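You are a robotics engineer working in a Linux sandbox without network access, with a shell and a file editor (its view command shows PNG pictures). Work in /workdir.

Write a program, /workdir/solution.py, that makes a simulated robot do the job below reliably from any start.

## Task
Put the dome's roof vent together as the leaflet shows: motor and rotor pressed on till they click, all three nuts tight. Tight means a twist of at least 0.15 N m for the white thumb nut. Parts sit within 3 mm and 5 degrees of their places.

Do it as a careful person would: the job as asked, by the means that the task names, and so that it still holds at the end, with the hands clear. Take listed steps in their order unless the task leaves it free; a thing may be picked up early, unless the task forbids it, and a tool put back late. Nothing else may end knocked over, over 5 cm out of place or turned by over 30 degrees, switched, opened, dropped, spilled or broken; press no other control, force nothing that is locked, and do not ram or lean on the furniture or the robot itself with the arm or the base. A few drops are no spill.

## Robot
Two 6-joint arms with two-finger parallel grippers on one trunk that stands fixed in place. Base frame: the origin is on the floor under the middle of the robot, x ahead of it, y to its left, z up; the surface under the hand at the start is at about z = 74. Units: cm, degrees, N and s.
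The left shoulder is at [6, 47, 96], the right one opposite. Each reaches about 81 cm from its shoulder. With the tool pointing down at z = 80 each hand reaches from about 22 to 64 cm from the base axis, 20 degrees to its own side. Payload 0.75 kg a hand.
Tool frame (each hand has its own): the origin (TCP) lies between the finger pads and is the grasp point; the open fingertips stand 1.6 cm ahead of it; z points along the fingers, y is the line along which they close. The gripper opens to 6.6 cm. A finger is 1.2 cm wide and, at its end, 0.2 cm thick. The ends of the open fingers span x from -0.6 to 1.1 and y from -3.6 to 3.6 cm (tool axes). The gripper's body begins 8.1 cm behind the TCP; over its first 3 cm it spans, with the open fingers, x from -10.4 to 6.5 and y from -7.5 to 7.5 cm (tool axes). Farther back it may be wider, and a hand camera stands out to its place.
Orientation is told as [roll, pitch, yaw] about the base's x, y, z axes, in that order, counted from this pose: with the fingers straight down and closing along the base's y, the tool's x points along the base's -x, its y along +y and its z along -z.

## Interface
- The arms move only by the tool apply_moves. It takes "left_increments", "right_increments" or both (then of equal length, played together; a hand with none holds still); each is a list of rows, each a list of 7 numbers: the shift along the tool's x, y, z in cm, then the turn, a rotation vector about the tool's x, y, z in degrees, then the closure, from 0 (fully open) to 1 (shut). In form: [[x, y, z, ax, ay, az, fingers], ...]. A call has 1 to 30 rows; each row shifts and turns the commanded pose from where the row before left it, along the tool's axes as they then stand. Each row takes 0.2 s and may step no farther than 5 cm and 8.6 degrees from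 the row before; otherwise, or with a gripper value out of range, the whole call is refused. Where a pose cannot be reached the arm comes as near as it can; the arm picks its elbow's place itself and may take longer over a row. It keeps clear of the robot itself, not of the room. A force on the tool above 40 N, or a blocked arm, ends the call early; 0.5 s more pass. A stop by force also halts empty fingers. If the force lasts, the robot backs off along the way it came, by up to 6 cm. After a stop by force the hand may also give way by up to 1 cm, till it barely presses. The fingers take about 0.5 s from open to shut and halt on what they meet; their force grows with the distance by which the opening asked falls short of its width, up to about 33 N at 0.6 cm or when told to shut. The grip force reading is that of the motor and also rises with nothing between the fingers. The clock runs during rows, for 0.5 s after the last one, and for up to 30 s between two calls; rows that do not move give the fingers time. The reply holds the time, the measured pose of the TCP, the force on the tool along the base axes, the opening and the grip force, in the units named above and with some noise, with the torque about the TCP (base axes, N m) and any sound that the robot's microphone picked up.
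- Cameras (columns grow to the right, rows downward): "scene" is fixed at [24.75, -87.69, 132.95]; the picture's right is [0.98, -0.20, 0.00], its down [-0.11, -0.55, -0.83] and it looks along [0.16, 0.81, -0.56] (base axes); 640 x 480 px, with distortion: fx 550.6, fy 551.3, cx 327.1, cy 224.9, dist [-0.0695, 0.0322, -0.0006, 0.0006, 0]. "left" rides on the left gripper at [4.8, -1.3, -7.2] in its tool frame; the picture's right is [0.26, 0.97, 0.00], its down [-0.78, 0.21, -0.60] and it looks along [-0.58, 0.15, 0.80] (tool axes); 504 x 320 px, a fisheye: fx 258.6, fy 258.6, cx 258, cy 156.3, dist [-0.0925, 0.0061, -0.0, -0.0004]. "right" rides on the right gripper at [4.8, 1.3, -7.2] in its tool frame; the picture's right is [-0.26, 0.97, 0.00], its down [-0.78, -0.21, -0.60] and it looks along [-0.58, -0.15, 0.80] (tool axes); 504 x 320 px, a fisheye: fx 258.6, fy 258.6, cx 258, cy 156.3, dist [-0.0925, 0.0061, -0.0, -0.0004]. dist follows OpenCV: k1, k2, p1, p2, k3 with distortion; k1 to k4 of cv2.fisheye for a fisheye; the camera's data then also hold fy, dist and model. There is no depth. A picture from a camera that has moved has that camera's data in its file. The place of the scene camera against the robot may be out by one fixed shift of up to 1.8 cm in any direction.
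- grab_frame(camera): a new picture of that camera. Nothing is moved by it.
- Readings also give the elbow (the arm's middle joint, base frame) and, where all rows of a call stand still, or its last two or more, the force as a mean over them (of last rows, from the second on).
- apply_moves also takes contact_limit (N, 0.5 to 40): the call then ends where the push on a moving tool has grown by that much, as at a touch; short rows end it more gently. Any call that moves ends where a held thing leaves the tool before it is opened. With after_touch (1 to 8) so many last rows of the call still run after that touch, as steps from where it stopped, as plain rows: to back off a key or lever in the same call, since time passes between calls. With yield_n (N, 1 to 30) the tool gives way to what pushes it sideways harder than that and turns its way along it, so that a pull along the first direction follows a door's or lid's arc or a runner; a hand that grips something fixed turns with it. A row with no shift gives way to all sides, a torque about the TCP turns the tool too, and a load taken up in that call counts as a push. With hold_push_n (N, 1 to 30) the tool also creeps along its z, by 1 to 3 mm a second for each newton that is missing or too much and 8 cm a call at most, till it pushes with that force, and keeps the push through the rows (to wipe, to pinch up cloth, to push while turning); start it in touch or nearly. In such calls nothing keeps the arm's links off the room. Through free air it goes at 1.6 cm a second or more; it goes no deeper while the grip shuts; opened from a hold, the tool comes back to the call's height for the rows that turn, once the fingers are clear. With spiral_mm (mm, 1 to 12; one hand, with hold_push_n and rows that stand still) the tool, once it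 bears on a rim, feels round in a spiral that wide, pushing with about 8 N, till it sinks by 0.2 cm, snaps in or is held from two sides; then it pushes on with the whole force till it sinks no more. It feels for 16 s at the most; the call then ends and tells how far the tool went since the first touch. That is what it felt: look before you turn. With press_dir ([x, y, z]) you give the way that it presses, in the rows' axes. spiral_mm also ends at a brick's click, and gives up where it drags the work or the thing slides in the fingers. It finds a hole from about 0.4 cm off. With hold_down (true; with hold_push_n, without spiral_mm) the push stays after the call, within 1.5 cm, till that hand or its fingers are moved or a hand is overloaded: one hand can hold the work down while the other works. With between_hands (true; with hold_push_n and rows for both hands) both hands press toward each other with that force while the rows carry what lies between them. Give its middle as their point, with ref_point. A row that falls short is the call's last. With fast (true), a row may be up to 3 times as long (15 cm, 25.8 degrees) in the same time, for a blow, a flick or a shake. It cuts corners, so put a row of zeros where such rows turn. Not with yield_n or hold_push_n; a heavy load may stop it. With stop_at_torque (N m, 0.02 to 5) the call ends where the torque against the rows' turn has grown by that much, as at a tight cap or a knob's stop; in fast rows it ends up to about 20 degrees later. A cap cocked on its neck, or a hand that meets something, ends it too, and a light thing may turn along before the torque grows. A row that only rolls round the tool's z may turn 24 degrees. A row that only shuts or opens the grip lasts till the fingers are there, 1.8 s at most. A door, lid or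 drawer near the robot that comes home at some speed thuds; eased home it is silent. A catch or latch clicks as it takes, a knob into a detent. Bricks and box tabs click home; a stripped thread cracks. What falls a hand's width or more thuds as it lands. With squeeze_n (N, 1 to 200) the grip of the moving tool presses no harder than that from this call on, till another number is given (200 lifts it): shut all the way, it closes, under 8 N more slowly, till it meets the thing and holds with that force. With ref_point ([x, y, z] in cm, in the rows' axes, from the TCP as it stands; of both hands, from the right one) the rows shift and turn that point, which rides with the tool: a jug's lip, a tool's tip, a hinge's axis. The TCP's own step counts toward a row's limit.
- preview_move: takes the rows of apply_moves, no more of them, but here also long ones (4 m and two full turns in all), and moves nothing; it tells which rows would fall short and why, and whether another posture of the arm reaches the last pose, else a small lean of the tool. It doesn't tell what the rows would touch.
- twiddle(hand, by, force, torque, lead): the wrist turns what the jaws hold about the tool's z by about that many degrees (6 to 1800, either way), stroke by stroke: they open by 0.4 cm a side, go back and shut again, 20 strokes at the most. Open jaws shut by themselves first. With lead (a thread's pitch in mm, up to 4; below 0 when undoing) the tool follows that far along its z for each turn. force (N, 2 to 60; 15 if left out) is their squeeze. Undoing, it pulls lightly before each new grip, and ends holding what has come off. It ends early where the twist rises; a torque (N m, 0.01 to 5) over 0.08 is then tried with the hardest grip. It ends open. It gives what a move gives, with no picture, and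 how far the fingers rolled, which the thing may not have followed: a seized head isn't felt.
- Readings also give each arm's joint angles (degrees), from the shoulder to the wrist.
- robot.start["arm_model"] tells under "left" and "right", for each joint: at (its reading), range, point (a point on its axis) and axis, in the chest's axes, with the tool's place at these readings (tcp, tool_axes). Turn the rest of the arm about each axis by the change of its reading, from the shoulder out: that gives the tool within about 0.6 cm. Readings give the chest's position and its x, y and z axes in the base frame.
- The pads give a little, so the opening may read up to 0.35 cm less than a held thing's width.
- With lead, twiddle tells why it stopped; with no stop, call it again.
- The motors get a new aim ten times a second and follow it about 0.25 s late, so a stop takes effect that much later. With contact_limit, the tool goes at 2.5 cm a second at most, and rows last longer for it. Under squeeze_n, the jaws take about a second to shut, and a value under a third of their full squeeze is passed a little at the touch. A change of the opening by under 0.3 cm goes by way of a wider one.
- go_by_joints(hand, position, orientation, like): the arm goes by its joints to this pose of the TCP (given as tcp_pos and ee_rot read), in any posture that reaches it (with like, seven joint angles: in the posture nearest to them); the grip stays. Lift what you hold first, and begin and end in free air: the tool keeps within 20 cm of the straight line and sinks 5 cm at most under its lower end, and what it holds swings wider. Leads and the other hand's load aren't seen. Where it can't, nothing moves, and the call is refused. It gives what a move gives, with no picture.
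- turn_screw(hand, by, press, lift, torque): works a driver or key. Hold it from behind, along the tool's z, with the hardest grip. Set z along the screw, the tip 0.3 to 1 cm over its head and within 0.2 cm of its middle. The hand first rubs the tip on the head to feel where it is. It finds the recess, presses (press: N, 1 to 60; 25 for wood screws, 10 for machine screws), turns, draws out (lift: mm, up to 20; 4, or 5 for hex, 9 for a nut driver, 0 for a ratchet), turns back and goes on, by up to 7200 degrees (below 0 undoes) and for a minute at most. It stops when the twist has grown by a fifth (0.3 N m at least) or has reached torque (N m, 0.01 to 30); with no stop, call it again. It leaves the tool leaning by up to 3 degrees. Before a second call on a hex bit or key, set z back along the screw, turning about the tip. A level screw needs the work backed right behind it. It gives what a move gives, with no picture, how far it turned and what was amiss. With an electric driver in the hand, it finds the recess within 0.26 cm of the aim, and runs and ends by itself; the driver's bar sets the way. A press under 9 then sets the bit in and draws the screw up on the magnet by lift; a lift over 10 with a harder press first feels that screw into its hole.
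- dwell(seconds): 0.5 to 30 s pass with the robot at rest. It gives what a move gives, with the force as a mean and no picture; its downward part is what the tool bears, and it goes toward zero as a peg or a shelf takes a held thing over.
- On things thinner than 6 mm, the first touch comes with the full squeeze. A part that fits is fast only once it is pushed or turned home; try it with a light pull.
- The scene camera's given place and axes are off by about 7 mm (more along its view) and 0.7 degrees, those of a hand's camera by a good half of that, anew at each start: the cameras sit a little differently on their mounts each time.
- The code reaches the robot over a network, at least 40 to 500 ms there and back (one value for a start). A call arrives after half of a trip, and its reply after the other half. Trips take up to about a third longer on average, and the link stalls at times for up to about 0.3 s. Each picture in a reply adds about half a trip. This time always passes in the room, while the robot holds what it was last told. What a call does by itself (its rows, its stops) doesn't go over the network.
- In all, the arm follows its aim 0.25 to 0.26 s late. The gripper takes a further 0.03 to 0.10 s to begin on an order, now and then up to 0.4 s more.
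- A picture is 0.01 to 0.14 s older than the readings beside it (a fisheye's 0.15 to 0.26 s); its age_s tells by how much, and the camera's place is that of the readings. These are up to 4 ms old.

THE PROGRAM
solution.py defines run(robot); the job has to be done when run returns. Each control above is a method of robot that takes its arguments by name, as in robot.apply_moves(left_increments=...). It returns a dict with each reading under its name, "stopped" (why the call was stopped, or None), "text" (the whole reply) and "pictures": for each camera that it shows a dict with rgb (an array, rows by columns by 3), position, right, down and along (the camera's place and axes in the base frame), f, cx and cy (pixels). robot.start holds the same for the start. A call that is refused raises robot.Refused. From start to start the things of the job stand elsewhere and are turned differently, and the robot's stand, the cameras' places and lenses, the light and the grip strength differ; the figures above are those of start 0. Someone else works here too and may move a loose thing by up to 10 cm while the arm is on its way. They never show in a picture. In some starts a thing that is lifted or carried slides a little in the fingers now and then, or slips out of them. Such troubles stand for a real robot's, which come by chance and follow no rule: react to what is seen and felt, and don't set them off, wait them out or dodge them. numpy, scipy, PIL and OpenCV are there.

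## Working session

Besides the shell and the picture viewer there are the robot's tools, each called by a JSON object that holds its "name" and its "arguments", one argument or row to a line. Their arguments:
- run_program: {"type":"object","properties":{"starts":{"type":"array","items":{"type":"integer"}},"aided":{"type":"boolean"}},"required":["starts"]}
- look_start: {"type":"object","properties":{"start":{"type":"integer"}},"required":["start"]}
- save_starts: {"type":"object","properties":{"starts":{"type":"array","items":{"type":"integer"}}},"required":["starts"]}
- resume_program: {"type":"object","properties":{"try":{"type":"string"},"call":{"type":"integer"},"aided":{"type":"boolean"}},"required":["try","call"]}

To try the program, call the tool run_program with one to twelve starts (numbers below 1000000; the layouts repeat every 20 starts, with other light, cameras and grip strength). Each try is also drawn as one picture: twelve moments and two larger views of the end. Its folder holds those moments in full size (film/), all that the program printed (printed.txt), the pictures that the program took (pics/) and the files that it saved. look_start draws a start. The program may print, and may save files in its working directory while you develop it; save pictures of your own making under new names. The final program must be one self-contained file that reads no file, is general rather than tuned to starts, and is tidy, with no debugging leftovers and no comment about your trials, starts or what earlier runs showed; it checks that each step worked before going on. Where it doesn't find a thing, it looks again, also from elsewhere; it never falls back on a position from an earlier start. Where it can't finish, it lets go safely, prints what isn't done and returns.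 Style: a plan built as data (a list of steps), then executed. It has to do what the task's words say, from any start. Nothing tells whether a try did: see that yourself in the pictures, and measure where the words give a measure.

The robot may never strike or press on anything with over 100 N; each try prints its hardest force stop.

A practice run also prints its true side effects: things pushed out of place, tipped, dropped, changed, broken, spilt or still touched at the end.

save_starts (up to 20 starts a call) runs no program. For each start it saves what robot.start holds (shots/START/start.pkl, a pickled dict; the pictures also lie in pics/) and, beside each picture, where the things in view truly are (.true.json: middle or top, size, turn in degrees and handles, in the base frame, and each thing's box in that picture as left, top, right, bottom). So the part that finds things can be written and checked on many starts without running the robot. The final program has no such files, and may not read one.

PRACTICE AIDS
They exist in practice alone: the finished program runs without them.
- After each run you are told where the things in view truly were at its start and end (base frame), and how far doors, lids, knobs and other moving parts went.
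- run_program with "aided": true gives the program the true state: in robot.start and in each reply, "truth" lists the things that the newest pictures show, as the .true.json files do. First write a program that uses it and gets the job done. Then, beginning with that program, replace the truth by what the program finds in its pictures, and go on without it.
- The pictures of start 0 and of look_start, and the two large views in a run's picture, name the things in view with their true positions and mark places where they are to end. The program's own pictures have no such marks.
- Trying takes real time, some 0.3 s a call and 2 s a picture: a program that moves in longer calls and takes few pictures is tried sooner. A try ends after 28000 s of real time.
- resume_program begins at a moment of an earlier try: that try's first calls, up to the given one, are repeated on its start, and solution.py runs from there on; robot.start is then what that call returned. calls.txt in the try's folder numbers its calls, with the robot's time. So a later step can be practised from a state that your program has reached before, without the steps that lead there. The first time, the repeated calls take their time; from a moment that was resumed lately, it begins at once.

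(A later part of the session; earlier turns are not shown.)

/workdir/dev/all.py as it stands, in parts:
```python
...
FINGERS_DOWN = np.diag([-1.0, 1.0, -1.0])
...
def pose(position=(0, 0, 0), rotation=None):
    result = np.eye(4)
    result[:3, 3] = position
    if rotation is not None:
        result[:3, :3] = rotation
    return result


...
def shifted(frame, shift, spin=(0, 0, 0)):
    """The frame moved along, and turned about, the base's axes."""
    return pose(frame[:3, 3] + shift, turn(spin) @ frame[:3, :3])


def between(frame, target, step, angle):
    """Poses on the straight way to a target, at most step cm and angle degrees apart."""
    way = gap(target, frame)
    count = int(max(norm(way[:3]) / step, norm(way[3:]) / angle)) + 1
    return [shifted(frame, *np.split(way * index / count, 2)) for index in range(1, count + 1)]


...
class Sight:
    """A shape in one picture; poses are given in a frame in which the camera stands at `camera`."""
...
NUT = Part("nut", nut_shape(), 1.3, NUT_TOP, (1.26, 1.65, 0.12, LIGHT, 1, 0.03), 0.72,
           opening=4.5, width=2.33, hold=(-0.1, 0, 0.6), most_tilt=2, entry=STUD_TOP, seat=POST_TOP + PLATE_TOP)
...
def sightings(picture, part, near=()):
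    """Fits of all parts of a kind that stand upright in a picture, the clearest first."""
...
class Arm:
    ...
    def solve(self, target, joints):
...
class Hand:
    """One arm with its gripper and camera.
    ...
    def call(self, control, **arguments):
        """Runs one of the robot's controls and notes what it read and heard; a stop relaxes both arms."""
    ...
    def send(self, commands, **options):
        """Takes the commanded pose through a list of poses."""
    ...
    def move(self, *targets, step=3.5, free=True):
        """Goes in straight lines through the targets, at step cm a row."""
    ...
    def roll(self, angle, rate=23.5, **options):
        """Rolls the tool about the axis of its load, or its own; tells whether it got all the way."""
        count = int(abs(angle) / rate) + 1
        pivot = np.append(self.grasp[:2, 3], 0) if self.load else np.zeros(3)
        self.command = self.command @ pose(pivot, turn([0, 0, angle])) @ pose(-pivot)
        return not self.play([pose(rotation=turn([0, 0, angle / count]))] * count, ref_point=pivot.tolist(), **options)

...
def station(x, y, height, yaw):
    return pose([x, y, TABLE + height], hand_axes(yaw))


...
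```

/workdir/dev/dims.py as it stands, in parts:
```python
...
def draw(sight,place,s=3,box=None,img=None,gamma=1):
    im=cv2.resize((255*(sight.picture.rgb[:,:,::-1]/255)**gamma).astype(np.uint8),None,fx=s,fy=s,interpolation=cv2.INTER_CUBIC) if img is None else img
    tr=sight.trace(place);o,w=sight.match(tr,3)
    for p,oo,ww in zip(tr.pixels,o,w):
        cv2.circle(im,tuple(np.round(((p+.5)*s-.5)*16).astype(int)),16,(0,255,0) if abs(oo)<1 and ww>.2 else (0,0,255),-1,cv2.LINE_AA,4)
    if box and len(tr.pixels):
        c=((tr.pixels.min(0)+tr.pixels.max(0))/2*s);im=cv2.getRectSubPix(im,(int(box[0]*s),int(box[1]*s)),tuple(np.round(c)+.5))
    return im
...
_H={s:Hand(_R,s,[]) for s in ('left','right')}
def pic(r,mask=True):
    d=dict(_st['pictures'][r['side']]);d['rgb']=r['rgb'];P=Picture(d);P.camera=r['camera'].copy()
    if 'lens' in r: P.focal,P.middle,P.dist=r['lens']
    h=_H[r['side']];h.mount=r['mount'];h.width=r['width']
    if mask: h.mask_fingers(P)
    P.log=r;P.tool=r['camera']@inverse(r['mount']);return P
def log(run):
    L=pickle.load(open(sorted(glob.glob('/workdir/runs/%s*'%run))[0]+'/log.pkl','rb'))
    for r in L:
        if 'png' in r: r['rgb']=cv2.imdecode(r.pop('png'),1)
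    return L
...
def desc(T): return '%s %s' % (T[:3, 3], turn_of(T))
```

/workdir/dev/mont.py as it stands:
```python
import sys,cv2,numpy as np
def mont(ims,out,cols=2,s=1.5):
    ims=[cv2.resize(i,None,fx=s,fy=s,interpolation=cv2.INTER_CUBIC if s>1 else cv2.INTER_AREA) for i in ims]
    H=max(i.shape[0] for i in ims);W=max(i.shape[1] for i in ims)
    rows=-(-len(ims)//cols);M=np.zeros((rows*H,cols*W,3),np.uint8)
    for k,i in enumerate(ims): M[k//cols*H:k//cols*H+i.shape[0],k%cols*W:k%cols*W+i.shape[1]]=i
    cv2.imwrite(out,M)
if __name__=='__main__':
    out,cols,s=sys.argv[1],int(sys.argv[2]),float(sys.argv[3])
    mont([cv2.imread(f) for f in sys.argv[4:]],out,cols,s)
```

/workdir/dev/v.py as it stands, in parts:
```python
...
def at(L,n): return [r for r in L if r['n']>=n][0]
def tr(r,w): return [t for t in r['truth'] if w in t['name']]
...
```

```bash
cd /workdir && cat dev/spy.py dev/build.py dev/ed.py dev/c.sh dev/n.py dev/mv.py dev/v.py dev/dims.py dev/t17.py; ls runs | tail -15; ls runs/038_start101 | head; nproc; free -g
```

```text
import pickle, sys, time, traceback, os
np.set_printoptions(precision=2, suppress=True, linewidth=250)
LOG = []; ABORT = True; SPY = [None]; MAXTROUBLE = 99
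def desc(T): return 'None' if T is None else '%s y%.1f t%s' % (T[:3, 3], bearing(T[:3, 0]), np.degrees(T[:2, 2]).round(1))
class Spy:
    def __init__(self, robot):
        self._r = robot; self.Refused = robot.Refused; self.start = dict(robot.start); self.n = 0
        self.truth = robot.start.get('truth'); self.t = 0
        self.f = open('moves.txt', 'w'); SPY[0] = self
    def __getattr__(self, name):
        if name.startswith('__'): raise AttributeError(name)
        def call(**k):
            r = getattr(self._r, name)(**k); self.n += 1
            self.truth = r.get('truth', self.truth); self.t = r.get('t', self.t)
            if name != 'grab_frame' and 't' in r:
                s = 'left' if 'left_increments' in k or k.get('hand') == 'left' else 'right'
                extra = {a: b for a, b in r.items() if not a.startswith(('left_', 'right_', 'chest', 'stopped in', 'stops so far', 'left joints', 'right joints')) and a not in ('t', 'text', 'pictures', 'truth') and b is not None}
                st = [f.name for f in traceback.extract_stack() if f.name not in ('call', 'play', 'send', 'follow', 'wrapper')][-3:]
                print(self.n, r['t'], '/'.join(st), s[0], *['%s=%s' % (a[-4:], len(b) if 'incr' in a else np.round(b, 2)) for a, b in k.items()], r[s + '_tcp_pos'], r[s + '_ee_rot'], 'F', r[s + '_ft_force'], 'T', r[s + '_torque'], 'w', r[s + '_width'], r[s + '_gripper_force'], extra or '', file=self.f, flush=True)
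                if extra: print('   !', self.n, r['t'], name, extra)
                if ABORT and any(w in str(extra) for w in ('other arm', 'leant', 'blocked')): raise RuntimeError('abort')
            elif r.get('heard'): print('   !', self.n, name, r['heard'])
            return r
        return call
    def true(self, word):
        return [t for t in self.truth or [] if word in t['name']]
    def tell(self, *words):
        return ' | '.join('%s %s y%g t%g' % (t['name'].split()[-1], t['centre'], t['yaw'], t['tilt']) for w in words for t in self.true(w))
_look = Hand.look
def look(self):
    p = _look(self)
    LOG.append(dict(n=self.robot.n, side=self.side, rgb=p.rgb.astype(np.uint8), camera=p.camera.copy(), mount=self.mount.copy(), width=self.width, truth=self.robot.truth,
                    load=self.load and self.load.name, grasp=self.grasp.copy(), site=JOB[0].site, site_left=JOB[0].site_from_left, wanted=[w.name for w in JOB[0].wanted], turned=dict(JOB[0].turned),
                    lens=(p.focal, p.middle, p.dist), where=[f.name for f in traceback.extract_stack() if f.name != 'wrapper'][-7:-1]))
    return p
Hand.look = look
JOB = [None]
_track = track
def track(sight, guess, *a):
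    f = _track(sight, guess, *a); SC.append('%.2f/%d' % (f.score, f.count)); return f
_recognise = recognise
def recognise(*a, **k):
    f = _recognise(*a, **k)
    if f.score > .5: SC.append('r%.2f' % f.score)
    return f
SC = []
def short(x):
    if isinstance(x, Part): return x.name
    if isinstance(x, Hand): return x.side
    if isinstance(x, np.ndarray): return desc(x) if x.shape == (4, 4) else str(x)
    if isinstance(x, (list, tuple)): return '[' + ', '.join(map(short, x)) + ']'
    if isinstance(x, float): return '%.2f' % x
    return str(x) if isinstance(x, (int, str, bool, np.bool_)) else ''
def watch(name, before=False):
    fn = getattr(Job, name, None)
    if not fn: return
    def wrapper(self, *a, **k):
        spy = SPY[0]
        if before: print('>', spy.n, spy.t, name, *map(short, a)); return fn(self, *a, **k)
        SC.clear(); r = 'RAISED'
        try:
            r = fn(self, *a, **k); return r
        finally:
            R = self.right; w = R.load.name if R.load else next((x.name for x in a if isinstance(x, Part)), 'nut')
            tr = ' | '.join('%s y%g t%g' % (t['centre'], t['yaw'], t['tilt']) for t in spy.true(w) + spy.true('housing') if 'nut' not in t['name'] or min(norm(t['centre'][:2] - h.tool[:2, 3]) for h in (R, self.left)) < 4)
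            print('  ', spy.n, name, short(r), ' '.join(SC) if name != 'notice' else ' '.join('%s%s' % (k.name[0], p[:2, 3].round(1)) for k, p in self.loose), 'G %s %s' % (R.grasp[:3, 3], np.degrees(R.grasp[:2, 2]).round(1)) if R.load else '', 'TRUE ' + tr if tr and name != 'notice' else '', 'b%s' % R.bias[1:5].round(1) if name == 'overlook' else 'L%.0f R%.0f z%.2f tw%.2f %.0f' % (self.left.force[2], R.force[2], R.tool[2, 3] - TABLE - NUT.seat - FINGER_TIP, R.twist, self.turned[a[0]]) if name in ('stroke', 'wring') else '')
    setattr(Job, name, wrapper)
for _n in ('gauge', 'overlook', 'notice', 'sits', 'stroke', 'take', 'see_nut', 'wring'): watch(_n)
for _n in ('take', 'put_down', 'insert', 'press_home', 'hold_down', 'recover', 'stand_by', 'let_go', 'set_upright'): watch(_n, True)
PARTS = {p.name: p for p in (HOUSING, MOTOR, ROTOR, SCREEN, HOOD, NUT)}
SHAPES = [HOUSING.shape, WITH_MOTOR, WITH_ROTOR, WITH_SCREEN, WITH_HOOD]
class Pk(pickle.Pickler):
    def persistent_id(self, o):
        if isinstance(o, Part): return o.name
        if isinstance(o, Shape): return SHAPES.index(o) if o in SHAPES else 4
class Upk(pickle.Unpickler):
    def persistent_load(self, i): return PARTS[i] if isinstance(i, str) else SHAPES[i]
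def checkpoint(job, tag):
    d = {k: v for k, v in job.__dict__.items() if k not in ('left', 'right')}
    for h in (job.left, job.right): d[h.side] = {k: v for k, v in h.__dict__.items() if k not in ('robot', 'arm', 'pair')}
    d['n'] = SPY[0].n; d['model'] = SPY[0].start['arm_model']
    with open('ck%s.pkl' % tag, 'wb') as f: Pk(f).dump(d)
    print('CHECK', tag, SPY[0].n, 't', SPY[0].t, 'real %.0f' % (time.time() - T0), 'lag', job.right.lag.ravel().round(1))
RESUME = None; T0 = time.time(); LAST = 99
_init = Job.__init__
def init(self, robot):
    _init(self, robot); JOB[0] = self
    print([(h.calibrated, h.mount[:3, 3]) for h in (self.right, self.left)])
    if RESUME:
        d = Upk(open('/workdir/runs/%s/ck%d.pkl' % RESUME, 'rb')).load()
        for h in (self.left, self.right): h.__dict__.update(d.pop(h.side))
        robot.n = d.pop('n') + 3; d.pop('model'); self.__dict__.update(d)
        for k in self.tight: self.vent = self.vent.carrying(NUT.shape, STUDS[k] + NUT.seat * UP)
Job.__init__ = init
_carry = carry_out
def carry_out(job, name, *a):
    i = [s[0] for s in PLAN].index(name)
    if RESUME and i < RESUME[1] or i > LAST: return True
    checkpoint(job, i); print('==', name)
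    return _carry(job, name, *a)
def spied(main):
    def run(robot):
        spy = Spy(robot)
        if RESUME:
            spy.start = dict(robot.dwell(seconds=0.5))
            spy.start['arm_model'] = Upk(open('/workdir/runs/%s/ck%d.pkl' % RESUME, 'rb')).load()['model']
            spy.start['pictures'] = {c: robot.grab_frame(camera=c)['pictures'][c] for c in ('left', 'right')}
        out = sys.stdout; sys.stdout = open('out.txt', 'w', buffering=1)
        try:
            main(spy)
        except Exception:
            traceback.print_exc(file=sys.stdout); traceback.print_exc(file=out)
        finally:
            sys.stdout = out
            for r in LOG: r['png'] = cv2.imencode('.png', r.pop('rgb'))[1]
            pickle.dump(LOG, open('log.pkl', 'wb'))
            print(''.join([l[:130].rstrip() + "\n" for l in open('out.txt') if l[0].isalpha() and not l.startswith('CHECK')][-5:]), 'real %.0f cpu %.0f' % (time.time() - T0, time.process_time()))
    return run
run = spied(run)
import sys,glob
parts=sorted(glob.glob('/workdir/src/*.py'))+['/workdir/dev/'+a for a in sys.argv[1:]]
open('/workdir/solution.py','w').write(''.join(open(f).read() for f in parts).rstrip()+'\n')
import py_compile;py_compile.compile('/workdir/solution.py',cfile='/tmp/x.pyc',doraise=True)
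P='/workdir/src/d_parts.py';H='/workdir/src/e_hand.py';J='/workdir/src/f_job.py';F='/workdir/src/c_fit.py';S='/workdir/dev/spy.py'
def sub(f,a,b):
    s=open(f).read(); assert s.count(a)==1,(f,a,s.count(a)); open(f,'w').write(s.replace(a,b))
def between(f,a,b,new):
    s=open(f).read(); i=s.index(a); j=s.index(b,i); open(f,'w').write(s[:i]+new+s[j:])
#!/bin/bash
# c.sh run from to [width] [exclude]
sed -n "/$2/,/$3/p" /workdir/runs/$1/out.txt | grep -Ev "${5:-notice|^CHECK|let_go}" | sed -E 's/( r?[0-9]\.[0-9]{2}(\/[0-9]+)?){14,}/ MANY/; s/, / /g; s/  */ /g; s/\[ /[/g; s/ lag .*//; s/; the commanded.*//' | cut -c1-${4:-170}
import sys,re,glob
# compact view of the nut phase
for d in sorted(glob.glob('/workdir/runs/%s*'%sys.argv[1])):
    print('#',d); on=False; row=[]
    for l in open(d+'/out.txt'):
        on|='first nut' in l
        if not on: continue
        h=re.findall(r'\[([\d.-]+), ([\d.-]+), ([\d.]+)\] y([\d-]+) t(\d+)',l.split('TRUE')[-1]) if 'TRUE' in l else []
        hs=' '.join('h%s'%x[3] for x in h if float(x[2])<79 and float(x[2])>77); ns=' '.join('n%s/%s'%(x[2][1:],x[3]) for x in h if float(x[2])>80)
        w=l.split()
        if l.startswith('=='): print(' '.join(row)); row=[l.strip()+':']
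        elif l.startswith('CHECK'): row.append('[ck%s call %s t%s r%s]'%(w[1],w[2],w[4],w[6]))
        elif ' see_nut ' in l:
            s=re.findall(r'(\d\.\d\d)/\d+',l); z=re.search(r' ([\d.]+) *\] y',l.split('TRUE')[0])
            if len(sys.argv)>2: row.append('(%s%s %s z%s)'%(max(s[:-1] or ['0'])[1:],'*' if len(s)>3 else '',s[-1][1:],z and z.group(1)))
        elif ' stroke ' in l or ' wring ' in l: row.append('| %s%s %s %s %s'%(w[1][0].upper(),{'True':'','False':'!'}.get(w[2],w[2]),ns,hs,' '.join(w[-5:])))
        elif l[0].isalpha() or w[0]=='!': row.append('<'+re.sub(r"\{'stopped': 'stopped in row \d+ \(right hand\): the torque.*",'tq',l.strip())[:140]+'>')
    print(' '.join(row))
import sys,re
# mv.py run a-b,c-d : compact moves
rng=[tuple(map(int,x.split('-'))) for x in sys.argv[2].split(',')]
for l in open('/workdir/runs/%s/moves.txt'%sys.argv[1]):
    n=int(l.split()[0])
    if any(a<=n<=b for a,b in rng):
        l=re.sub(r'oint=\[[^\]]*\]','',l).replace('ents=','').replace(', ',' ');p=l.split(' ',3)
        print(p[0],'/'.join(p[2].split('/')[-2:]),re.sub(r"\{'stopped': 'stopped in (row \d+).*",r'STOP \1',p[3].rstrip())[:150])
from dims import *
PARTS = {p.name: p for p in (HOUSING, MOTOR, ROTOR, SCREEN, HOOD, NUT)}
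def built(r):
    w=r['wanted']
    return WITH_HOOD if 'hood' not in w else WITH_SCREEN if 'screen' not in w else WITH_ROTOR if 'rotor' not in w else WITH_MOTOR if 'motor' not in w else HOUSING.shape
def at(L,n): return [r for r in L if r['n']>=n][0]
def tr(r,w): return [t for t in r['truth'] if w in t['name']]
if __name__=='__main__':
    ims=[]
    for a in sys.argv[1].split(','):
        if ':' in a: run,a=a.split(':');L=log(run)
        r=at(L,int(a));P=pic(r);cov=[];im=None
        if r['load'] and r['side']=='right':
            p=PARTS[r['load']];cov=[(p.shape,P.tool@r['grasp'])];im=draw(Sight(P,p.shape),P.tool@r['grasp'],2,gamma=.75)
        S=Sight(P,built(r),covers=cov);f=track(S,r['site'] if r['side']=='right' or r['site_left'] is None else r['site_left'],[1,1,.5,1,1,3],24)
        im=draw(S,f.place,2,img=im,gamma=.75);cv2.putText(im,'%d %.2f'%(r['n'],f.score),(4,20),0,.6,(0,255,255));ims.append(im)
    mont(ims,'/workdir/pics/b.png',2,float(sys.argv[2]) if len(sys.argv)>2 else .9)
from common import *
def draw(sight,place,s=3,box=None,img=None,gamma=1):
    im=cv2.resize((255*(sight.picture.rgb[:,:,::-1]/255)**gamma).astype(np.uint8),None,fx=s,fy=s,interpolation=cv2.INTER_CUBIC) if img is None else img
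    tr=sight.trace(place);o,w=sight.match(tr,3)
    for p,oo,ww in zip(tr.pixels,o,w):
        cv2.circle(im,tuple(np.round(((p+.5)*s-.5)*16).astype(int)),16,(0,255,0) if abs(oo)<1 and ww>.2 else (0,0,255),-1,cv2.LINE_AA,4)
    if box and len(tr.pixels):
        c=((tr.pixels.min(0)+tr.pixels.max(0))/2*s);im=cv2.getRectSubPix(im,(int(box[0]*s),int(box[1]*s)),tuple(np.round(c)+.5))
    return im
def bundle(make,d,free,pics,places,spread,iters=(4,3,2,2,2,2),covers=None,sig=0.3,exp=None):
    """dims + poses"""
    d0=dict(d);exp=exp or list(places)
    for reach in iters:
        n=len(free);N=np.eye(n)/sig**2;b=-np.array([d[k]-d0[k] for k in free])/sig**2;keep=[]
        shapes=[make({**d,k:d[k]+.01}) for k in free];sh=make(d);sc=[]
        for i,P in enumerate(pics):
            S=Sight(P,sh,covers=covers[i] if covers else ())
            f=Fit([S],places[i],spread,(reach,),expected=exp[i]);places[i]=f.place;sc.append(f.score)
            J,o,w,_=f.measure([S],reach);tr=S.trace(f.place);eye=inverse(tr.to_camera)[:3,3]
            D=np.array([np.sum((P.project(apply(tr.to_camera,s2.outline(eye)[0][tr.index]))-tr.pixels)*tr.left,1)/.01 for s2 in shapes]).T
            w=w/(1+(o/(.5*reach))**2)**2
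            A=J.T@(J*w[:,None])+np.diag(1/np.array(spread,float)**2);B=J.T@(D*w[:,None])
            dr=inverse(exp[i])@f.place;dr=np.r_[dr[:3,3],turn_of(dr)]
            N+=D.T@(D*w[:,None])-B.T@np.linalg.solve(A,B);b+=D.T@(w*o)-B.T@np.linalg.solve(A,J.T@(w*o)-dr/np.array(spread,float)**2)
        x=np.linalg.solve(N,b)
        for k,v in zip(free,x): d[k]+=v
    print({k:(round(float(d[k]),3),round(float(e),3)) for k,e in zip(free,np.sqrt(np.diag(np.linalg.inv(N))))},np.round(sc,2))
    return d
def darkmask(P):
    m=(cv2.GaussianBlur(P.rgb.max(2),(0,0),1.5)<48).astype(np.uint8)
    n,l=cv2.connectedComponents(m);m=np.isin(l,[k for k in np.unique(l[-1]) if k])
    P.usable[cv2.dilate(m.astype(np.uint8),np.ones((9,9)))>0]=0
    return P

_st=pickle.load(open('/workdir/shots/0/start.pkl','rb'))
class _R: start=_st
_H={s:Hand(_R,s,[]) for s in ('left','right')}
def pic(r,mask=True):
    d=dict(_st['pictures'][r['side']]);d['rgb']=r['rgb'];P=Picture(d);P.camera=r['camera'].copy()
    if 'lens' in r: P.focal,P.middle,P.dist=r['lens']
    h=_H[r['side']];h.mount=r['mount'];h.width=r['width']
    if mask: h.mask_fingers(P)
    P.log=r;P.tool=r['camera']@inverse(r['mount']);return P
def log(run):
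    L=pickle.load(open(sorted(glob.glob('/workdir/runs/%s*'%run))[0]+'/log.pkl','rb'))
    for r in L:
        if 'png' in r: r['rgb']=cv2.imdecode(r.pop('png'),1)
    return L
def tpose(t):
    w=t['name'].split()[-1]
    return pose([*t['centre'][:2],(t['foot_top_z'][0]+t['foot_top_z'][1]-t['size'][2])/2 if t['foot_top_z'][0]>74.01 else 74],turn([0,0,t['yaw']+(144 if w=='rotor' else 90)]))
def desc(T): return '%s %s' % (T[:3, 3], turn_of(T))
from v import *
from data import survey_set
import time,multiprocessing as mp
D=survey_set()
for run in sys.argv[1].split(','):
    for d in sorted(glob.glob('/workdir/runs/%s*'%run)):
        last=None
        for r in log(d.split('/')[-1]):
            if r['truth'] and ('views' in r['where'] or (r['where'][-1]=='take' and last!='take')): r['tag']=d[-9:]+'/%d'%r['n'];D.append(r)
            last=r['where'][-1]
def one(a):
    i,name=a;r=D[i];part=PARTS[name];P=pic(r);c=P.camera[:3,3];S=Sight(P,part.shape);out=[]
    if name=='housing' and 'motor' not in r.get('wanted',['motor']): return out
    T=[t for t in tr(r,name) if 'foot_top_z' in t and t['foot_top_z'][0]<74.3];H=tr(r,'housing')
    F=[f for f in sightings(P,part) if name=='housing' or not H or apart(f.place,tpose(H[0]))>8.2]
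    ang=lambda f,t:norm(unit(f.place[:3,3]-c)-unit(tpose(t)[:3,3]-c))
    for t in T:
        g=tpose(t);vis=len(S.trace(g).points)/max(part.shape.outline(apply(inverse(g),c))[-1].sum(),1)
        m=[f for f in F if ang(f,t)<.13 or apart(f.place,g)<2.5]
        if m: out.append(('ok',round(m[0].score,2),r['tag']))
        elif vis>.9 and norm(c-g[:3,3])<45: out.append(('miss',int(norm(c-g[:3,3])),r['tag']))
    for f in F:
        if not any(ang(f,t)<.13 or apart(f.place,tpose(t))<2.5 for t in T): out.append(('false',round(f.score,2),r['tag'],f.place[:3,3].round().tolist()))
    return out
with mp.Pool(2) as pool:
  for name in sys.argv[2:]:
    t0=time.time();R=sum(pool.map(one,[(i,name) for i in range(len(D))]),[])
    ok=sorted(a[1] for a in R if a[0]=='ok');print(name,len(ok),ok[:5],np.median(ok),round(time.time()-t0))
    for k in('miss','false'): x=[a[1:] for a in R if a[0]==k];print('  ',k,len(x),x[:14])
037_start47
037_start53
037_start58
038_start100
038_start101
038_start102
038_start105
038_start106
038_start108
038_start109
038_start110
038_start111
038_start112
038_start114
038_start115
calls.txt
ck0.pkl
ck1.pkl
ck14.pkl
ck2.pkl
ck3.pkl
ck4.pkl
film
film.png
log.pkl
2
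               total        used        free      shared  buff/cache   available
Mem:               3           0           3           0           0           3
Swap:              0           0           0
```

```bash
cd /workdir && cp -r src dev/src_v4 && tail -25 runs/038_start111/out.txt | cut -c1-200; tail -32 runs/038_start111/moves.txt | cut -c1-170
```

```text
    if not carry_out(job, *step):
           ~~~~~~~~~^^^^^^^^^^^^
  File "solution.py", line 1606, in carry_out
    return _carry(job, name, *a)
  File "solution.py", line 1490, in carry_out
    action(job, *arguments)
    ~~~~~~^^^^^^^^^^^^^^^^^
  File "solution.py", line 1307, in start_nut
    hand.roll(-STROKE / 2 - hand.joints[5])
    ~~~~~~~~~^^^^^^^^^^^^^^^^^^^^^^^^^^^^^^
  File "solution.py", line 819, in roll
    return not self.play([pose(rotation=turn([0, 0, angle / count]))] * count, ref_point=pivot.tolist(), **options)
               ~~~~~~~~~^^^^^^^^^^^^^^^^^^^^^^^^^^^^^^^^^^^^^^^^^^^^^^^^^^^^^^^^^^^^^^^^^^^^^^^^^^^^^^^^^^^^^^^^^^^
  File "solution.py", line 744, in play
    reply = self.call("apply_moves", **{self.side + "_increments": rows[first:first + 30]}, **options)
  File "solution.py", line 729, in call
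    reply = getattr(self.robot, control)(**arguments)
  File "solution.py", line 1519, in call
    r = getattr(self._r, name)(**k); self.n += 1
           ~~~~~~~~~~~~^^
Refused: row 1 steps farther than a row can; nothing moved
527 669.3 fetch/take/grip l ents=1 [33.05, 9.79, 76.01] [0.3, 1.4, -54.5] F [-3.9, 5.1, 3.6] T [-0.07, -0.13, 0.0] w 2.39 20.7 
529 671.4 put_down/travel/move l ents=6 [29.47, 3.17, 78.15] [0.8, 2.0, -62.4] F [-1.4, 2.6, 3.0] T [0.16, 0.1, -0.02] w 2.31 20.8 
530 672.2 put_down/settle/move l ents=1 [29.47, 3.08, 77.09] [0.6, 2.2, -62.4] F [-4.2, 6.8, 3.2] T [0.19, 0.02, -0.02] w 2.31 21.5 
531 673.2 touch_down/bear/move l ents=2 [29.47, 3.09, 76.57] [0.6, 2.2, -62.4] F [-1.1, 1.9, 2.6] T [0.17, 0.09, 0.0] w 2.31 21.2 
532 674.3 touch_down/bear/move l ents=2 [29.5, 3.05, 76.01] [0.6, 2.2, -62.4] F [-3.0, 4.6, 5.8] T [0.14, 0.1, 0.06] w 2.31 20.6 
533 675.3 touch_down/bear/move l ents=2 [29.62, 2.88, 75.92] [0.6, 1.8, -62.4] F [-5.5, 9.1, 10.6] T [0.22, 0.09, 0.03] w 2.26 20.6 
534 676.2 let_go/bear/move l ents=1 [29.75, 2.67, 76.11] [0.6, 1.7, -62.4] F [-3.5, 4.5, 0.8] T [-0.14, -0.01, 0.01] w 2.26 20.8 
535 677.3 put_down/let_go/grip l ents=1 [29.78, 2.66, 76.12] [0.6, 1.6, -62.4] F [-3.3, 5.5, 0.2] T [-0.17, -0.06, 0.0] w 3.64 0.2 
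536 678.9 put_down/let_go/move l ents=5 [29.73, 2.79, 80.84] [0.6, 2.1, -62.3] F [-0.5, 0.3, -4.5] T [-0.19, -0.09, 0.02] w 3.64 0.1 
537 682.2 rest/travel/move l ents=13 [26.97, 28.0, 97.18] [-0.3, 0.6, -45.3] F [4.7, -5.1, 0.8] T [-0.05, -0.03, 0.04] w 3.64 0.0 
538 686.2 take/travel/move r ents=17 [28.05, 0.66, 82.34] [0.1, 0.2, 64.3] F [-4.5, -9.1, -0.3] T [0.17, -0.18, 0.02] w 6.55 0.0 
540 688.2 take/travel/move r ents=4 [28.91, 2.04, 78.02] [0.4, 1.4, 64.4] F [-0.5, 0.1, 2.0] T [-0.17, 0.05, 0.02] w 4.47 0.0 
541 689.0 take/settle/move r ents=1 [28.95, 2.09, 78.03] [0.5, 1.2, 64.4] F [-5.0, -10.5, 0.7] T [0.01, -0.09, -0.01] w 4.47 0.0 
542 689.9 take/settle/move r ents=1 [29.14, 2.15, 78.27] [1.0, 1.3, 64.5] F [-5.5, -10.9, 0.9] T [0.15, -0.15, 0.0] w 4.47 0.1 
543 690.7 take/settle/move r ents=1 [29.28, 2.09, 78.2] [1.0, 1.3, 63.8] F [-5.7, -10.8, 0.7] T [0.07, -0.11, 0.05] w 4.47 0.0 
544 691.6 take/settle/move r ents=1 [29.31, 2.09, 78.2] [1.0, 1.3, 64.2] F [-1.0, -1.3, 1.4] T [-0.02, -0.04, 0.0] w 4.47 0.0 
545 692.4 take/settle/move r ents=1 [29.3, 2.09, 78.19] [1.0, 1.3, 63.8] F [-0.8, -1.3, 0.7] T [-0.02, -0.04, 0.08] w 4.47 0.0 
546 693.2 take/settle/move r ents=1 [29.3, 2.09, 78.18] [1.0, 1.3, 64.1] F [-1.0, -3.2, 1.2] T [0.06, -0.08, 0.01] w 4.47 0.1 
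548 694.5 take/settle/move r ents=2 [29.1, 2.39, 76.36] [1.1, 0.8, 64.3] F [0.7, 0.0, 2.5] T [-0.25, 0.0, 0.07] w 4.47 0.1 
549 695.3 take/settle/move r ents=1 [29.39, 2.06, 76.16] [1.1, 1.2, 64.1] F [-3.5, -7.0, 3.3] T [0.15, -0.09, -0.01] w 4.47 0.1 
550 696.1 take/settle/move r ents=1 [29.16, 2.1, 76.15] [1.1, 1.4, 64.1] F [-1.6, -2.6, 3.0] T [-0.13, 0.02, 0.04] w 4.47 0.2 
551 697.1 take/settle/move r ents=1 [29.29, 2.04, 76.09] [1.1, 1.4, 64.0] F [-4.9, -10.3, 1.7] T [0.1, -0.06, 0.0] w 4.47 0.0 
552 698.0 take/settle/move r ents=1 [29.17, 2.09, 76.13] [1.1, 1.4, 64.1] F [-5.0, -10.9, 1.9] T [0.14, -0.13, 0.04] w 4.47 0.1 
553 698.8 take/settle/move r ents=1 [29.38, 2.03, 76.11] [1.1, 1.4, 64.1] F [-3.2, -5.3, 0.5] T [-0.04, -0.03, 0.0] w 4.47 0.0 
555 699.9 take/settle/move r ents=1 [29.27, 2.1, 76.11] [1.1, 1.4, 64.1] F [-1.3, -3.1, 1.0] T [-0.16, 0.05, 0.08] w 4.47 0.1 
556 700.7 take/settle/move r ents=1 [29.3, 2.09, 76.1] [1.1, 1.4, 64.1] F [-1.3, -2.5, 1.5] T [-0.18, 0.02, 0.01] w 4.47 0.2 
557 701.5 take/settle/move r ents=1 [29.33, 2.05, 76.07] [1.1, 1.4, 64.0] F [-1.3, -2.0, 2.0] T [-0.2, 0.05, 0.03] w 4.47 0.0 
558 702.4 take/settle/move r ents=1 [29.33, 2.05, 76.05] [1.1, 1.4, 64.0] F [-1.2, -3.3, 2.0] T [-0.16, 0.02, 0.04] w 4.47 0.2 
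559 703.2 take/settle/move r ents=1 [29.34, 2.04, 76.04] [1.1, 1.4, 64.0] F [-1.0, -1.4, 2.3] T [-0.14, 0.01, 0.02] w 4.47 0.1 
560 704.0 take/settle/move r ents=1 [29.34, 2.04, 76.02] [1.1, 1.4, 64.0] F [0.6, 0.0, 2.6] T [-0.19, 0.05, 0.02] w 4.47 0.0 
562 705.3 fetch/take/grip r ents=1 [29.3, 2.03, 75.99] [1.1, 1.4, 64.0] F [-1.4, 0.4, 1.1] T [-0.15, 0.03, 0.03] w 2.21 21.7 
564 709.6 start_nut/travel/move r ents=17 [48.89, -21.15, 86.07] [2.0, 1.3, 30.3] F [-6.3, -4.2, -0.9] T [0.08, -0.08, -0.01] w 2.21 21.0 
```

```bash
cd /workdir && cat dev/common.py dev/data.py; cat > dev/t24.py <<'E'
from v import *
L=log('038_start111')
h=_H['right']
ims=[]
for n in (539,547,554,561,563):
    r=at(L,n);P=pic(r)
    print(n,desc(P.tool),h.arm.solve(P.tool,h.joints).round(1),[ (t['centre']) for t in tr(r,'nut')])
    F=sightings(P,NUT,near=[np.array([29.7,2.7,74])])
    print([ (desc(f.place),f.score) for f in F])
    ims.append(draw(Sight(P,NUT.shape),F[0].place if F else pose([29.7,2.7,74]),2))
mont(ims[:4],'/workdir/pics/b.png',2,.7)
E
cd dev && python3 t24.py; grep -a CHECK ../runs/038_start111/out.txt
```

```text
import sys,pickle,glob,json
sys.path.insert(0,'/workdir/dev')
from mont import mont
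import numpy as np
np.set_printoptions(precision=3,suppress=True,linewidth=170)
exec(compile(''.join(open(f).read() for f in sorted(glob.glob('/workdir/src/*.py'))),'/workdir/dev/all.py','exec'))
open('/workdir/dev/all.py','w').write(''.join(open(f).read() for f in sorted(glob.glob('/workdir/src/*.py'))))
from dims import *
import dims,os
def survey_set():
    if os.path.exists('/tmp/sv.pkl'): return pickle.load(open('/tmp/sv.pkl','rb'))
    out=[]
    for run in sorted(glob.glob('/workdir/runs/021*')):
        for r in pickle.load(open(run+'/log.pkl','rb')):
            if 'rgb' in r: r['tag']=run[-2:]+'/%d'%r['n'];out.append(r)
    for n in range(20):
        class R: start=pickle.load(open('/workdir/shots/%d/start.pkl'%n,'rb'))
        for s in('left','right'):
            h=Hand(R,s);h.calibrate([R.start['pictures'][s]])
            out.append(dict(side=s,rgb=R.start['pictures'][s]['rgb'],camera=h.tool@h.mount,mount=h.mount,width=h.width,truth=json.load(open('/workdir/shots/%d/pics/000_%s.true.json'%(n,s)))['things'],tag='%d%s'%(n,s[0]),n=0))
    pickle.dump(out,open('/tmp/sv.pkl','wb'));return out
CHECK 0 0 t 0 real 0 lag [-0.2 -1.7 -0.4 -0.3 -0.4 -0.3  0.2  0.2  0.6  0.3  0.3  0.3]
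CHECK 1 9 t 15.3 real 29 lag [-0.2 -1.5 -0.4 -0.2 -0.5 -0.3  0.2  0.4  0.6  0.4  0.2  0.3]
CHECK 2 39 t 57.1 real 106 lag [-0.3 -1.6 -0.2 -0.  -0.5 -0.3  0.1  0.3  0.4  0.5  0.1  0.1]
CHECK 3 66 t 83.9 real 162 lag [-0.2 -2.1  0.1  0.1 -0.8 -0.2  0.2  0.1  0.7  0.4 -0.3  0.1]
CHECK 4 106 t 122.1 real 246 lag [-0.2 -2.3 -0.2 -0.2 -0.6 -0.2  0.2  0.2  0.9  0.4  0.1  0.2]
CHECK 5 139 t 154.0 real 330 lag [-0.2 -2.1 -0.3 -0.  -0.7 -0.2  0.1  0.3  0.7  0.6 -0.1  0.2]
CHECK 6 244 t 255.7 real 550 lag [-0.  -1.9 -0.5  0.  -0.1 -0.1  0.2  0.5  0.4  0.4  0.3  0.1]
CHECK 7 331 t 398.6 real 908 lag [-0.  -1.8 -0.5 -0.1 -0.2  0.7  0.3  0.7  0.5  0.4  0.5  0.8]
CHECK 8 354 t 429.4 real 949 lag [-0.2 -1.9 -0.4 -0.3 -0.4  1.   0.2  0.6  0.5  0.2  0.3  1.1]
CHECK 9 403 t 480.3 real 1019 lag [-0.1 -1.6 -1.  -0.5 -0.   1.1  0.2  1.   0.4  0.   0.4  1.5]
CHECK 10 487 t 614.2 real 1339 lag [-0.1 -1.6 -1.  -0.4 -0.1  1.2  0.1  1.1  0.3 -0.1  0.3  1.8]
CHECK 11 508 t 643.4 real 1382 lag [-0.3 -1.4 -1.9 -0.3  0.6  1.1  0.   1.4 -0.5  0.   1.   1.7]Traceback (most recent call last):
  File "/workdir/dev/t24.py", line 3, in <module>
    h=_H['right']
      ^^
NameError: name '_H' is not defined
```

```bash
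cd /workdir && grep -a "stopped" runs/038_start111/moves.txt | cut -c1-520; grep -a "go_by_joints" -l dev/*.py runs/*/calls.txt | head; for r in 109 110 100; do grep -a CHECK runs/038_start$r/out.txt | tail -8; done
```

```text
301 354.0 tighten/stroke/roll r ents=30 oint=[0.16 0.   0.  ] rque=0.24 [45.84, -17.87, 82.84] [-0.4, -1.2, 131.3] F [-2.4, -2.4, -0.1] T [0.04, 0.0, -0.18] w 2.24 20.9 {'stopped': 'stopped in row 8 (right hand): the torque grew by the amount asked; the commanded pose is now the measured one'}
CHECK 7 309 t 371.6 real 840 lag [-0.2 -1.9 -0.3  0.4 -0.4 -0.   0.1  0.6  0.6  0.7 -0.1  0.3]
CHECK 8 328 t 398.1 real 878 lag [-0.2 -2.2 -0.1  0.4 -0.4  0.   0.1  0.3  0.6  0.7 -0.1  0.4]
CHECK 9 380 t 451.1 real 950 lag [-0.2 -2.  -0.5  0.3 -0.6  0.2  0.   0.6  0.8  0.6 -0.2  0.5]
CHECK 10 457 t 573.1 real 1238 lag [-0.2 -1.7 -0.6  0.1 -0.3  0.4  0.1  0.8  0.4  0.5  0.2  0.8]
CHECK 11 476 t 599.8 real 1281 lag [-0.2 -1.8 -0.7 -0.   0.2  0.5  0.1  0.9 -0.   0.4  0.4  1. ]
CHECK 12 542 t 675.2 real 1368 lag [-0.2 -1.7 -1.  -0.2 -0.3  0.5  0.2  1.1  0.6  0.3  0.2  1.1]
CHECK 13 627 t 804.8 real 1678 lag [-0.2 -1.7 -0.6 -0.3 -0.3  0.8  0.1  1.   0.6  0.1  0.2  1.3]
CHECK 14 647 t 833.2 real 1726 lag [-0.2 -2.  -0.4 -0.1 -0.3  0.8  0.1  0.6  0.8  0.2  0.3  1.3]
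CHECK 0 0 t 0 real 0 lag [-0.2 -1.7 -0.4 -0.3 -0.4 -0.3  0.2  0.2  0.6  0.3  0.3  0.3]
CHECK 1 9 t 17.8 real 30 lag [-0.3 -1.4 -0.5 -0.1 -0.3 -0.5  0.1  0.5  0.5  0.5  0.3  0.1]
CHECK 2 36 t 56.6 real 94 lag [-0.3 -1.9 -0.2  0.1 -0.5 -0.5  0.2  0.1  0.6  0.6  0.2  0.1]
CHECK 14 101 t 187.1 real 319 lag [-0.2 -0.8 -0.6 -0.2  0.  -0.4  0.2  1.4  0.2  0.3  0.5  0.2]
CHECK 0 0 t 0 real 0 lag [-0.2 -1.7 -0.4 -0.3 -0.4 -0.3  0.2  0.2  0.6  0.3  0.3  0.3]
CHECK 1 9 t 14.3 real 20 lag [-0.3 -1.3 -0.6 -0.1 -0.2 -0.5  0.1  0.6  0.4  0.5  0.5  0.1]
CHECK 2 39 t 43.1 real 76 lag [-0.2 -1.8 -0.3  0.  -0.7 -0.3  0.2 -0.3  1.1  0.6  0.2  0.1]
CHECK 3 70 t 70.0 real 131 lag [-0.2 -2.  -0.2 -0.  -0.8 -0.1  0.1  0.1  1.1  0.4 -0.1  0.1]
CHECK 4 97 t 93.4 real 185 lag [-0.2 -2.1 -0.3 -0.1 -0.6 -0.2  0.1  0.2  0.8  0.3  0.   0. ]
CHECK 5 134 t 125.3 real 270 lag [-0.2 -2.3 -0.6 -0.  -0.5 -0.4  0.1  0.5  0.7  0.7  0.2  0.2]
CHECK 6 176 t 173.4 real 374 lag [-0.3 -1.9 -0.9  0.2 -0.  -0.8 -0.   0.8  0.2  0.7  0.4 -0.2]
CHECK 14 276 t 329.2 real 677 lag [-0.2 -1.5 -1.   0.1 -0.  -0.3  0.   0.8  0.1  0.4  0.5 -0.1]
```

```bash
cd /workdir && sed -n '1,3p;244,250p' runs/038_start111/calls.txt | cut -c1-300; ls runs/038_start111 runs/038_start111/pics | head -40; sed -n '/^244 /,/^275 /p' runs/038_start111/moves.txt | cut -c1-190 | head -30
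```

```text
1 2.9 s apply_moves
2 4.8 s apply_moves
3 4.9 s grab_frame
244 255.7 s apply_moves
245 256.6 s apply_moves
246 260.2 s apply_moves
247 261.0 s apply_moves
248 262.9 s apply_moves
249 266.5 s apply_moves
250 266.7 s grab_frame
runs/038_start111:
calls.txt
ck0.pkl
ck1.pkl
ck10.pkl
ck11.pkl
ck2.pkl
ck3.pkl
ck4.pkl
ck5.pkl
ck6.pkl
ck7.pkl
ck8.pkl
ck9.pkl
film
film.png
log.pkl
moves.txt
out.txt
pics
printed.txt
solution.py

runs/038_start111/pics:
000_left.json
000_left.png
000_right.json
000_right.png
000_scene.json
000_scene.png
003_right.json
003_right.png
006_right.json
006_right.png
008_right.json
008_right.png
011_right.json
011_right.png
013_right.json
013_right.png
244 255.7 grip_nut/clasp/grip r ents=1 [45.39, -18.89, 83.43] [-0.9, -0.5, -161.4] F [-0.8, -1.0, 0.6] T [0.01, -0.08, -0.01] w 2.37 21.0 
245 256.6 stroke/bear/move r ents=1 [45.39, -18.89, 83.43] [-0.9, -0.5, -161.3] F [-1.4, -2.1, 0.2] T [-0.01, -0.06, 0.01] w 2.37 21.3 
246 260.2 tighten/stroke/roll r ents=15 oint=[0.34 0.   0.  ] rque=0.24 [45.69, -18.94, 83.41] [-1.3, -0.2, -129.9] F [4.8, 4.1, 3.9] T [-0.02, 0.3, 0.04] w 2.24 21.4 
247 261.0 grip_nut/bear/move r ents=1 [45.67, -18.94, 83.42] [-1.3, -0.2, -130.1] F [-6.8, -4.8, -3.8] T [0.12, -0.18, -0.01] w 2.24 20.9 
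248 262.9 tighten/grip_nut/grip r ents=1 [45.69, -18.97, 83.42] [-1.3, -0.2, -130.0] F [0.7, 0.9, 0.4] T [0.03, 0.07, -0.04] w 4.55 0.0 
249 266.5 tighten/grip_nut/roll r ents=15 oint=[0. 0. 0.] [45.66, -18.96, 83.48] [-1.1, -1.0, -161.5] F [0.0, -0.3, 0.1] T [-0.16, 0.11, 0.03] w 4.55 0.1 
251 267.7 grip_nut/settle/move r ents=1 [45.64, -18.59, 83.32] [-1.5, -0.2, -160.8] F [8.7, 6.0, -3.2] T [-0.16, 0.14, 0.0] w 4.55 0.1 
252 268.7 grip_nut/clasp/grip r ents=1 [45.61, -18.61, 83.36] [-1.7, -0.1, -161.0] F [8.3, 4.0, -0.6] T [-0.29, 0.04, -0.01] w 2.34 20.8 
253 269.5 stroke/bear/move r ents=1 [45.61, -18.6, 83.36] [-1.8, -0.1, -161.0] F [-1.8, -1.3, -0.8] T [-0.01, -0.19, 0.02] w 2.34 21.2 
254 273.2 tighten/stroke/roll r ents=15 oint=[0.23 0.   0.  ] rque=0.24 [45.88, -18.55, 83.59] [-1.6, 1.1, -130.5] F [5.6, 2.9, -1.6] T [-0.12, 0.08, 0.01] w 2.24 20.7 
255 274.1 grip_nut/bear/move r ents=1 [45.87, -18.56, 83.58] [-1.5, 1.0, -130.8] F [-0.2, -0.3, -3.7] T [-0.06, -0.21, 0.05] w 2.24 21.1 
256 275.1 tighten/grip_nut/grip r ents=1 [45.87, -18.54, 83.59] [-1.6, 1.1, -130.8] F [-0.9, -0.6, -1.2] T [0.03, -0.12, 0.03] w 4.52 0.0 
257 278.8 tighten/grip_nut/roll r ents=15 oint=[0. 0. 0.] [45.84, -18.52, 83.67] [-2.1, 0.0, -161.3] F [-0.9, -0.6, -0.4] T [-0.05, 0.12, 0.02] w 4.52 0.0 
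259 280.0 grip_nut/settle/move r ents=1 [45.48, -18.41, 83.16] [-1.9, 0.1, -160.8] F [2.0, 1.7, 2.9] T [-0.09, 0.17, 0.0] w 4.52 0.0 
260 281.0 grip_nut/clasp/grip r ents=1 [45.49, -18.5, 83.06] [-1.6, 0.1, -160.9] F [1.9, 0.5, 6.7] T [-0.03, 0.19, 0.0] w 2.39 20.8 
261 281.9 stroke/bear/move r ents=1 [45.5, -18.5, 83.06] [-1.6, 0.1, -160.9] F [-1.1, -1.1, -1.3] T [0.04, -0.04, 0.04] w 2.39 20.7 
262 285.5 tighten/stroke/roll r ents=15 oint=[0.34 0.   0.  ] rque=0.24 [45.68, -18.59, 83.05] [-1.5, 0.7, -129.9] F [6.3, 4.1, 4.4] T [-0.19, 0.04, 0.06] w 2.26 21.4 
263 286.3 grip_nut/bear/move r ents=1 [45.67, -18.58, 83.05] [-1.5, 0.7, -130.1] F [-4.5, -1.8, -1.9] T [-0.03, -0.24, 0.03] w 2.24 21.1 
264 287.8 tighten/grip_nut/grip r ents=1 [45.68, -18.61, 83.05] [-1.5, 0.6, -130.0] F [0.1, 1.0, 0.7] T [0.05, 0.07, -0.05] w 4.55 0.1 
265 291.4 tighten/grip_nut/roll r ents=15 oint=[0. 0. 0.] [45.7, -18.48, 83.11] [-1.9, -0.1, -161.5] F [0.3, 1.4, -1.4] T [0.02, -0.19, 0.03] w 4.55 0.1 
267 293.3 grip_nut/clasp/grip r ents=1 [45.66, -18.47, 83.12] [-1.9, -0.1, -161.0] F [-1.6, -0.6, -0.8] T [0.13, -0.16, -0.04] w 2.39 20.5 
268 294.1 stroke/bear/move r ents=1 [45.66, -18.47, 83.13] [-1.8, -0.1, -161.0] F [-0.7, -0.8, -0.2] T [-0.04, -0.07, 0.02] w 2.39 20.9 
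269 297.7 tighten/stroke/roll r ents=15 oint=[0.3 0.  0. ] rque=0.24 [45.73, -18.38, 83.08] [-2.0, 0.7, -130.1] F [4.1, 4.0, 3.9] T [-0.18, -0.01, 0.06] w 2.26 21.3 
270 298.6 grip_nut/bear/move r ents=1 [45.72, -18.38, 83.09] [-1.9, 0.8, -130.2] F [-1.9, -2.4, -1.1] T [-0.04, -0.2, -0.01] w 2.24 20.5 
271 299.6 tighten/grip_nut/grip r ents=1 [45.72, -18.37, 83.09] [-2.0, 0.8, -130.2] F [-0.8, 0.0, -0.9] T [-0.01, -0.07, 0.02] w 4.55 0.0 
272 303.1 tighten/grip_nut/roll r ents=14 oint=[0. 0. 0.] [45.74, -18.36, 83.2] [-2.2, -0.5, -161.9] F [-5.8, -4.1, -1.0] T [0.15, -0.15, 0.03] w 4.55 0.1 
274 304.2 grip_nut/settle/move r ents=1 [45.73, -18.02, 82.94] [-1.5, -0.2, -160.4] F [-6.4, -4.4, 1.5] T [-0.06, 0.22, -0.02] w 4.55 0.0 
275 305.7 grip_nut/clasp/grip r ents=1 [45.84, -18.03, 82.93] [-1.4, 0.0, -160.1] F [-6.6, -5.9, 1.8] T [0.08, -0.15, 0.0] w 2.37 21.0 
```

```bash
cd /workdir && cat > dev/x21.py <<'E'

def run(robot):
    np.set_printoptions(precision=2, suppress=True, linewidth=250)
    h = Hand(robot, "right", [])
    def show(tag): print(tag, 'cmd-joints', h.arm.solve(h.command, h.joints) - h.joints)
    def wiggle(tag):
        for d in ([2,2,2,0,0,5],[-2,-2,-2,0,0,-5]):
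            h.send([shifted(h.command, d[:3], d[3:])]); show(tag)
    h.move(station(35,-20,15,20)); wiggle('clean')
    def sync():
        rot = Rotation.from_matrix(h.command[:3,:3] @ FINGERS_DOWN).as_euler('xyz', degrees=True)
        r0 = robot.dwell(seconds=0.5)
        r = h.call('go_by_joints', hand='right', position=h.command[:3,3].tolist(), orientation=rot.tolist(), like=r0['right_joint angles'])
        print(r0['t'], r['text'][:600]); show('after sync')
    sync(); wiggle('synced')
    sync(); wiggle('synced')
    print(h.roll(100, 20, stop_at_torque=0.02)); show('stop'); wiggle('stopped')
    try: h.send(between(h.command, shifted(h.command,[0,5,-5]),1,1), contact_limit=0.5)
    except Trouble as e: print(e)
    show('stop'); wiggle('stopped')
    sync(); wiggle('synced')
E
python3 dev/build.py x21.py
```

```text
(no output)
```

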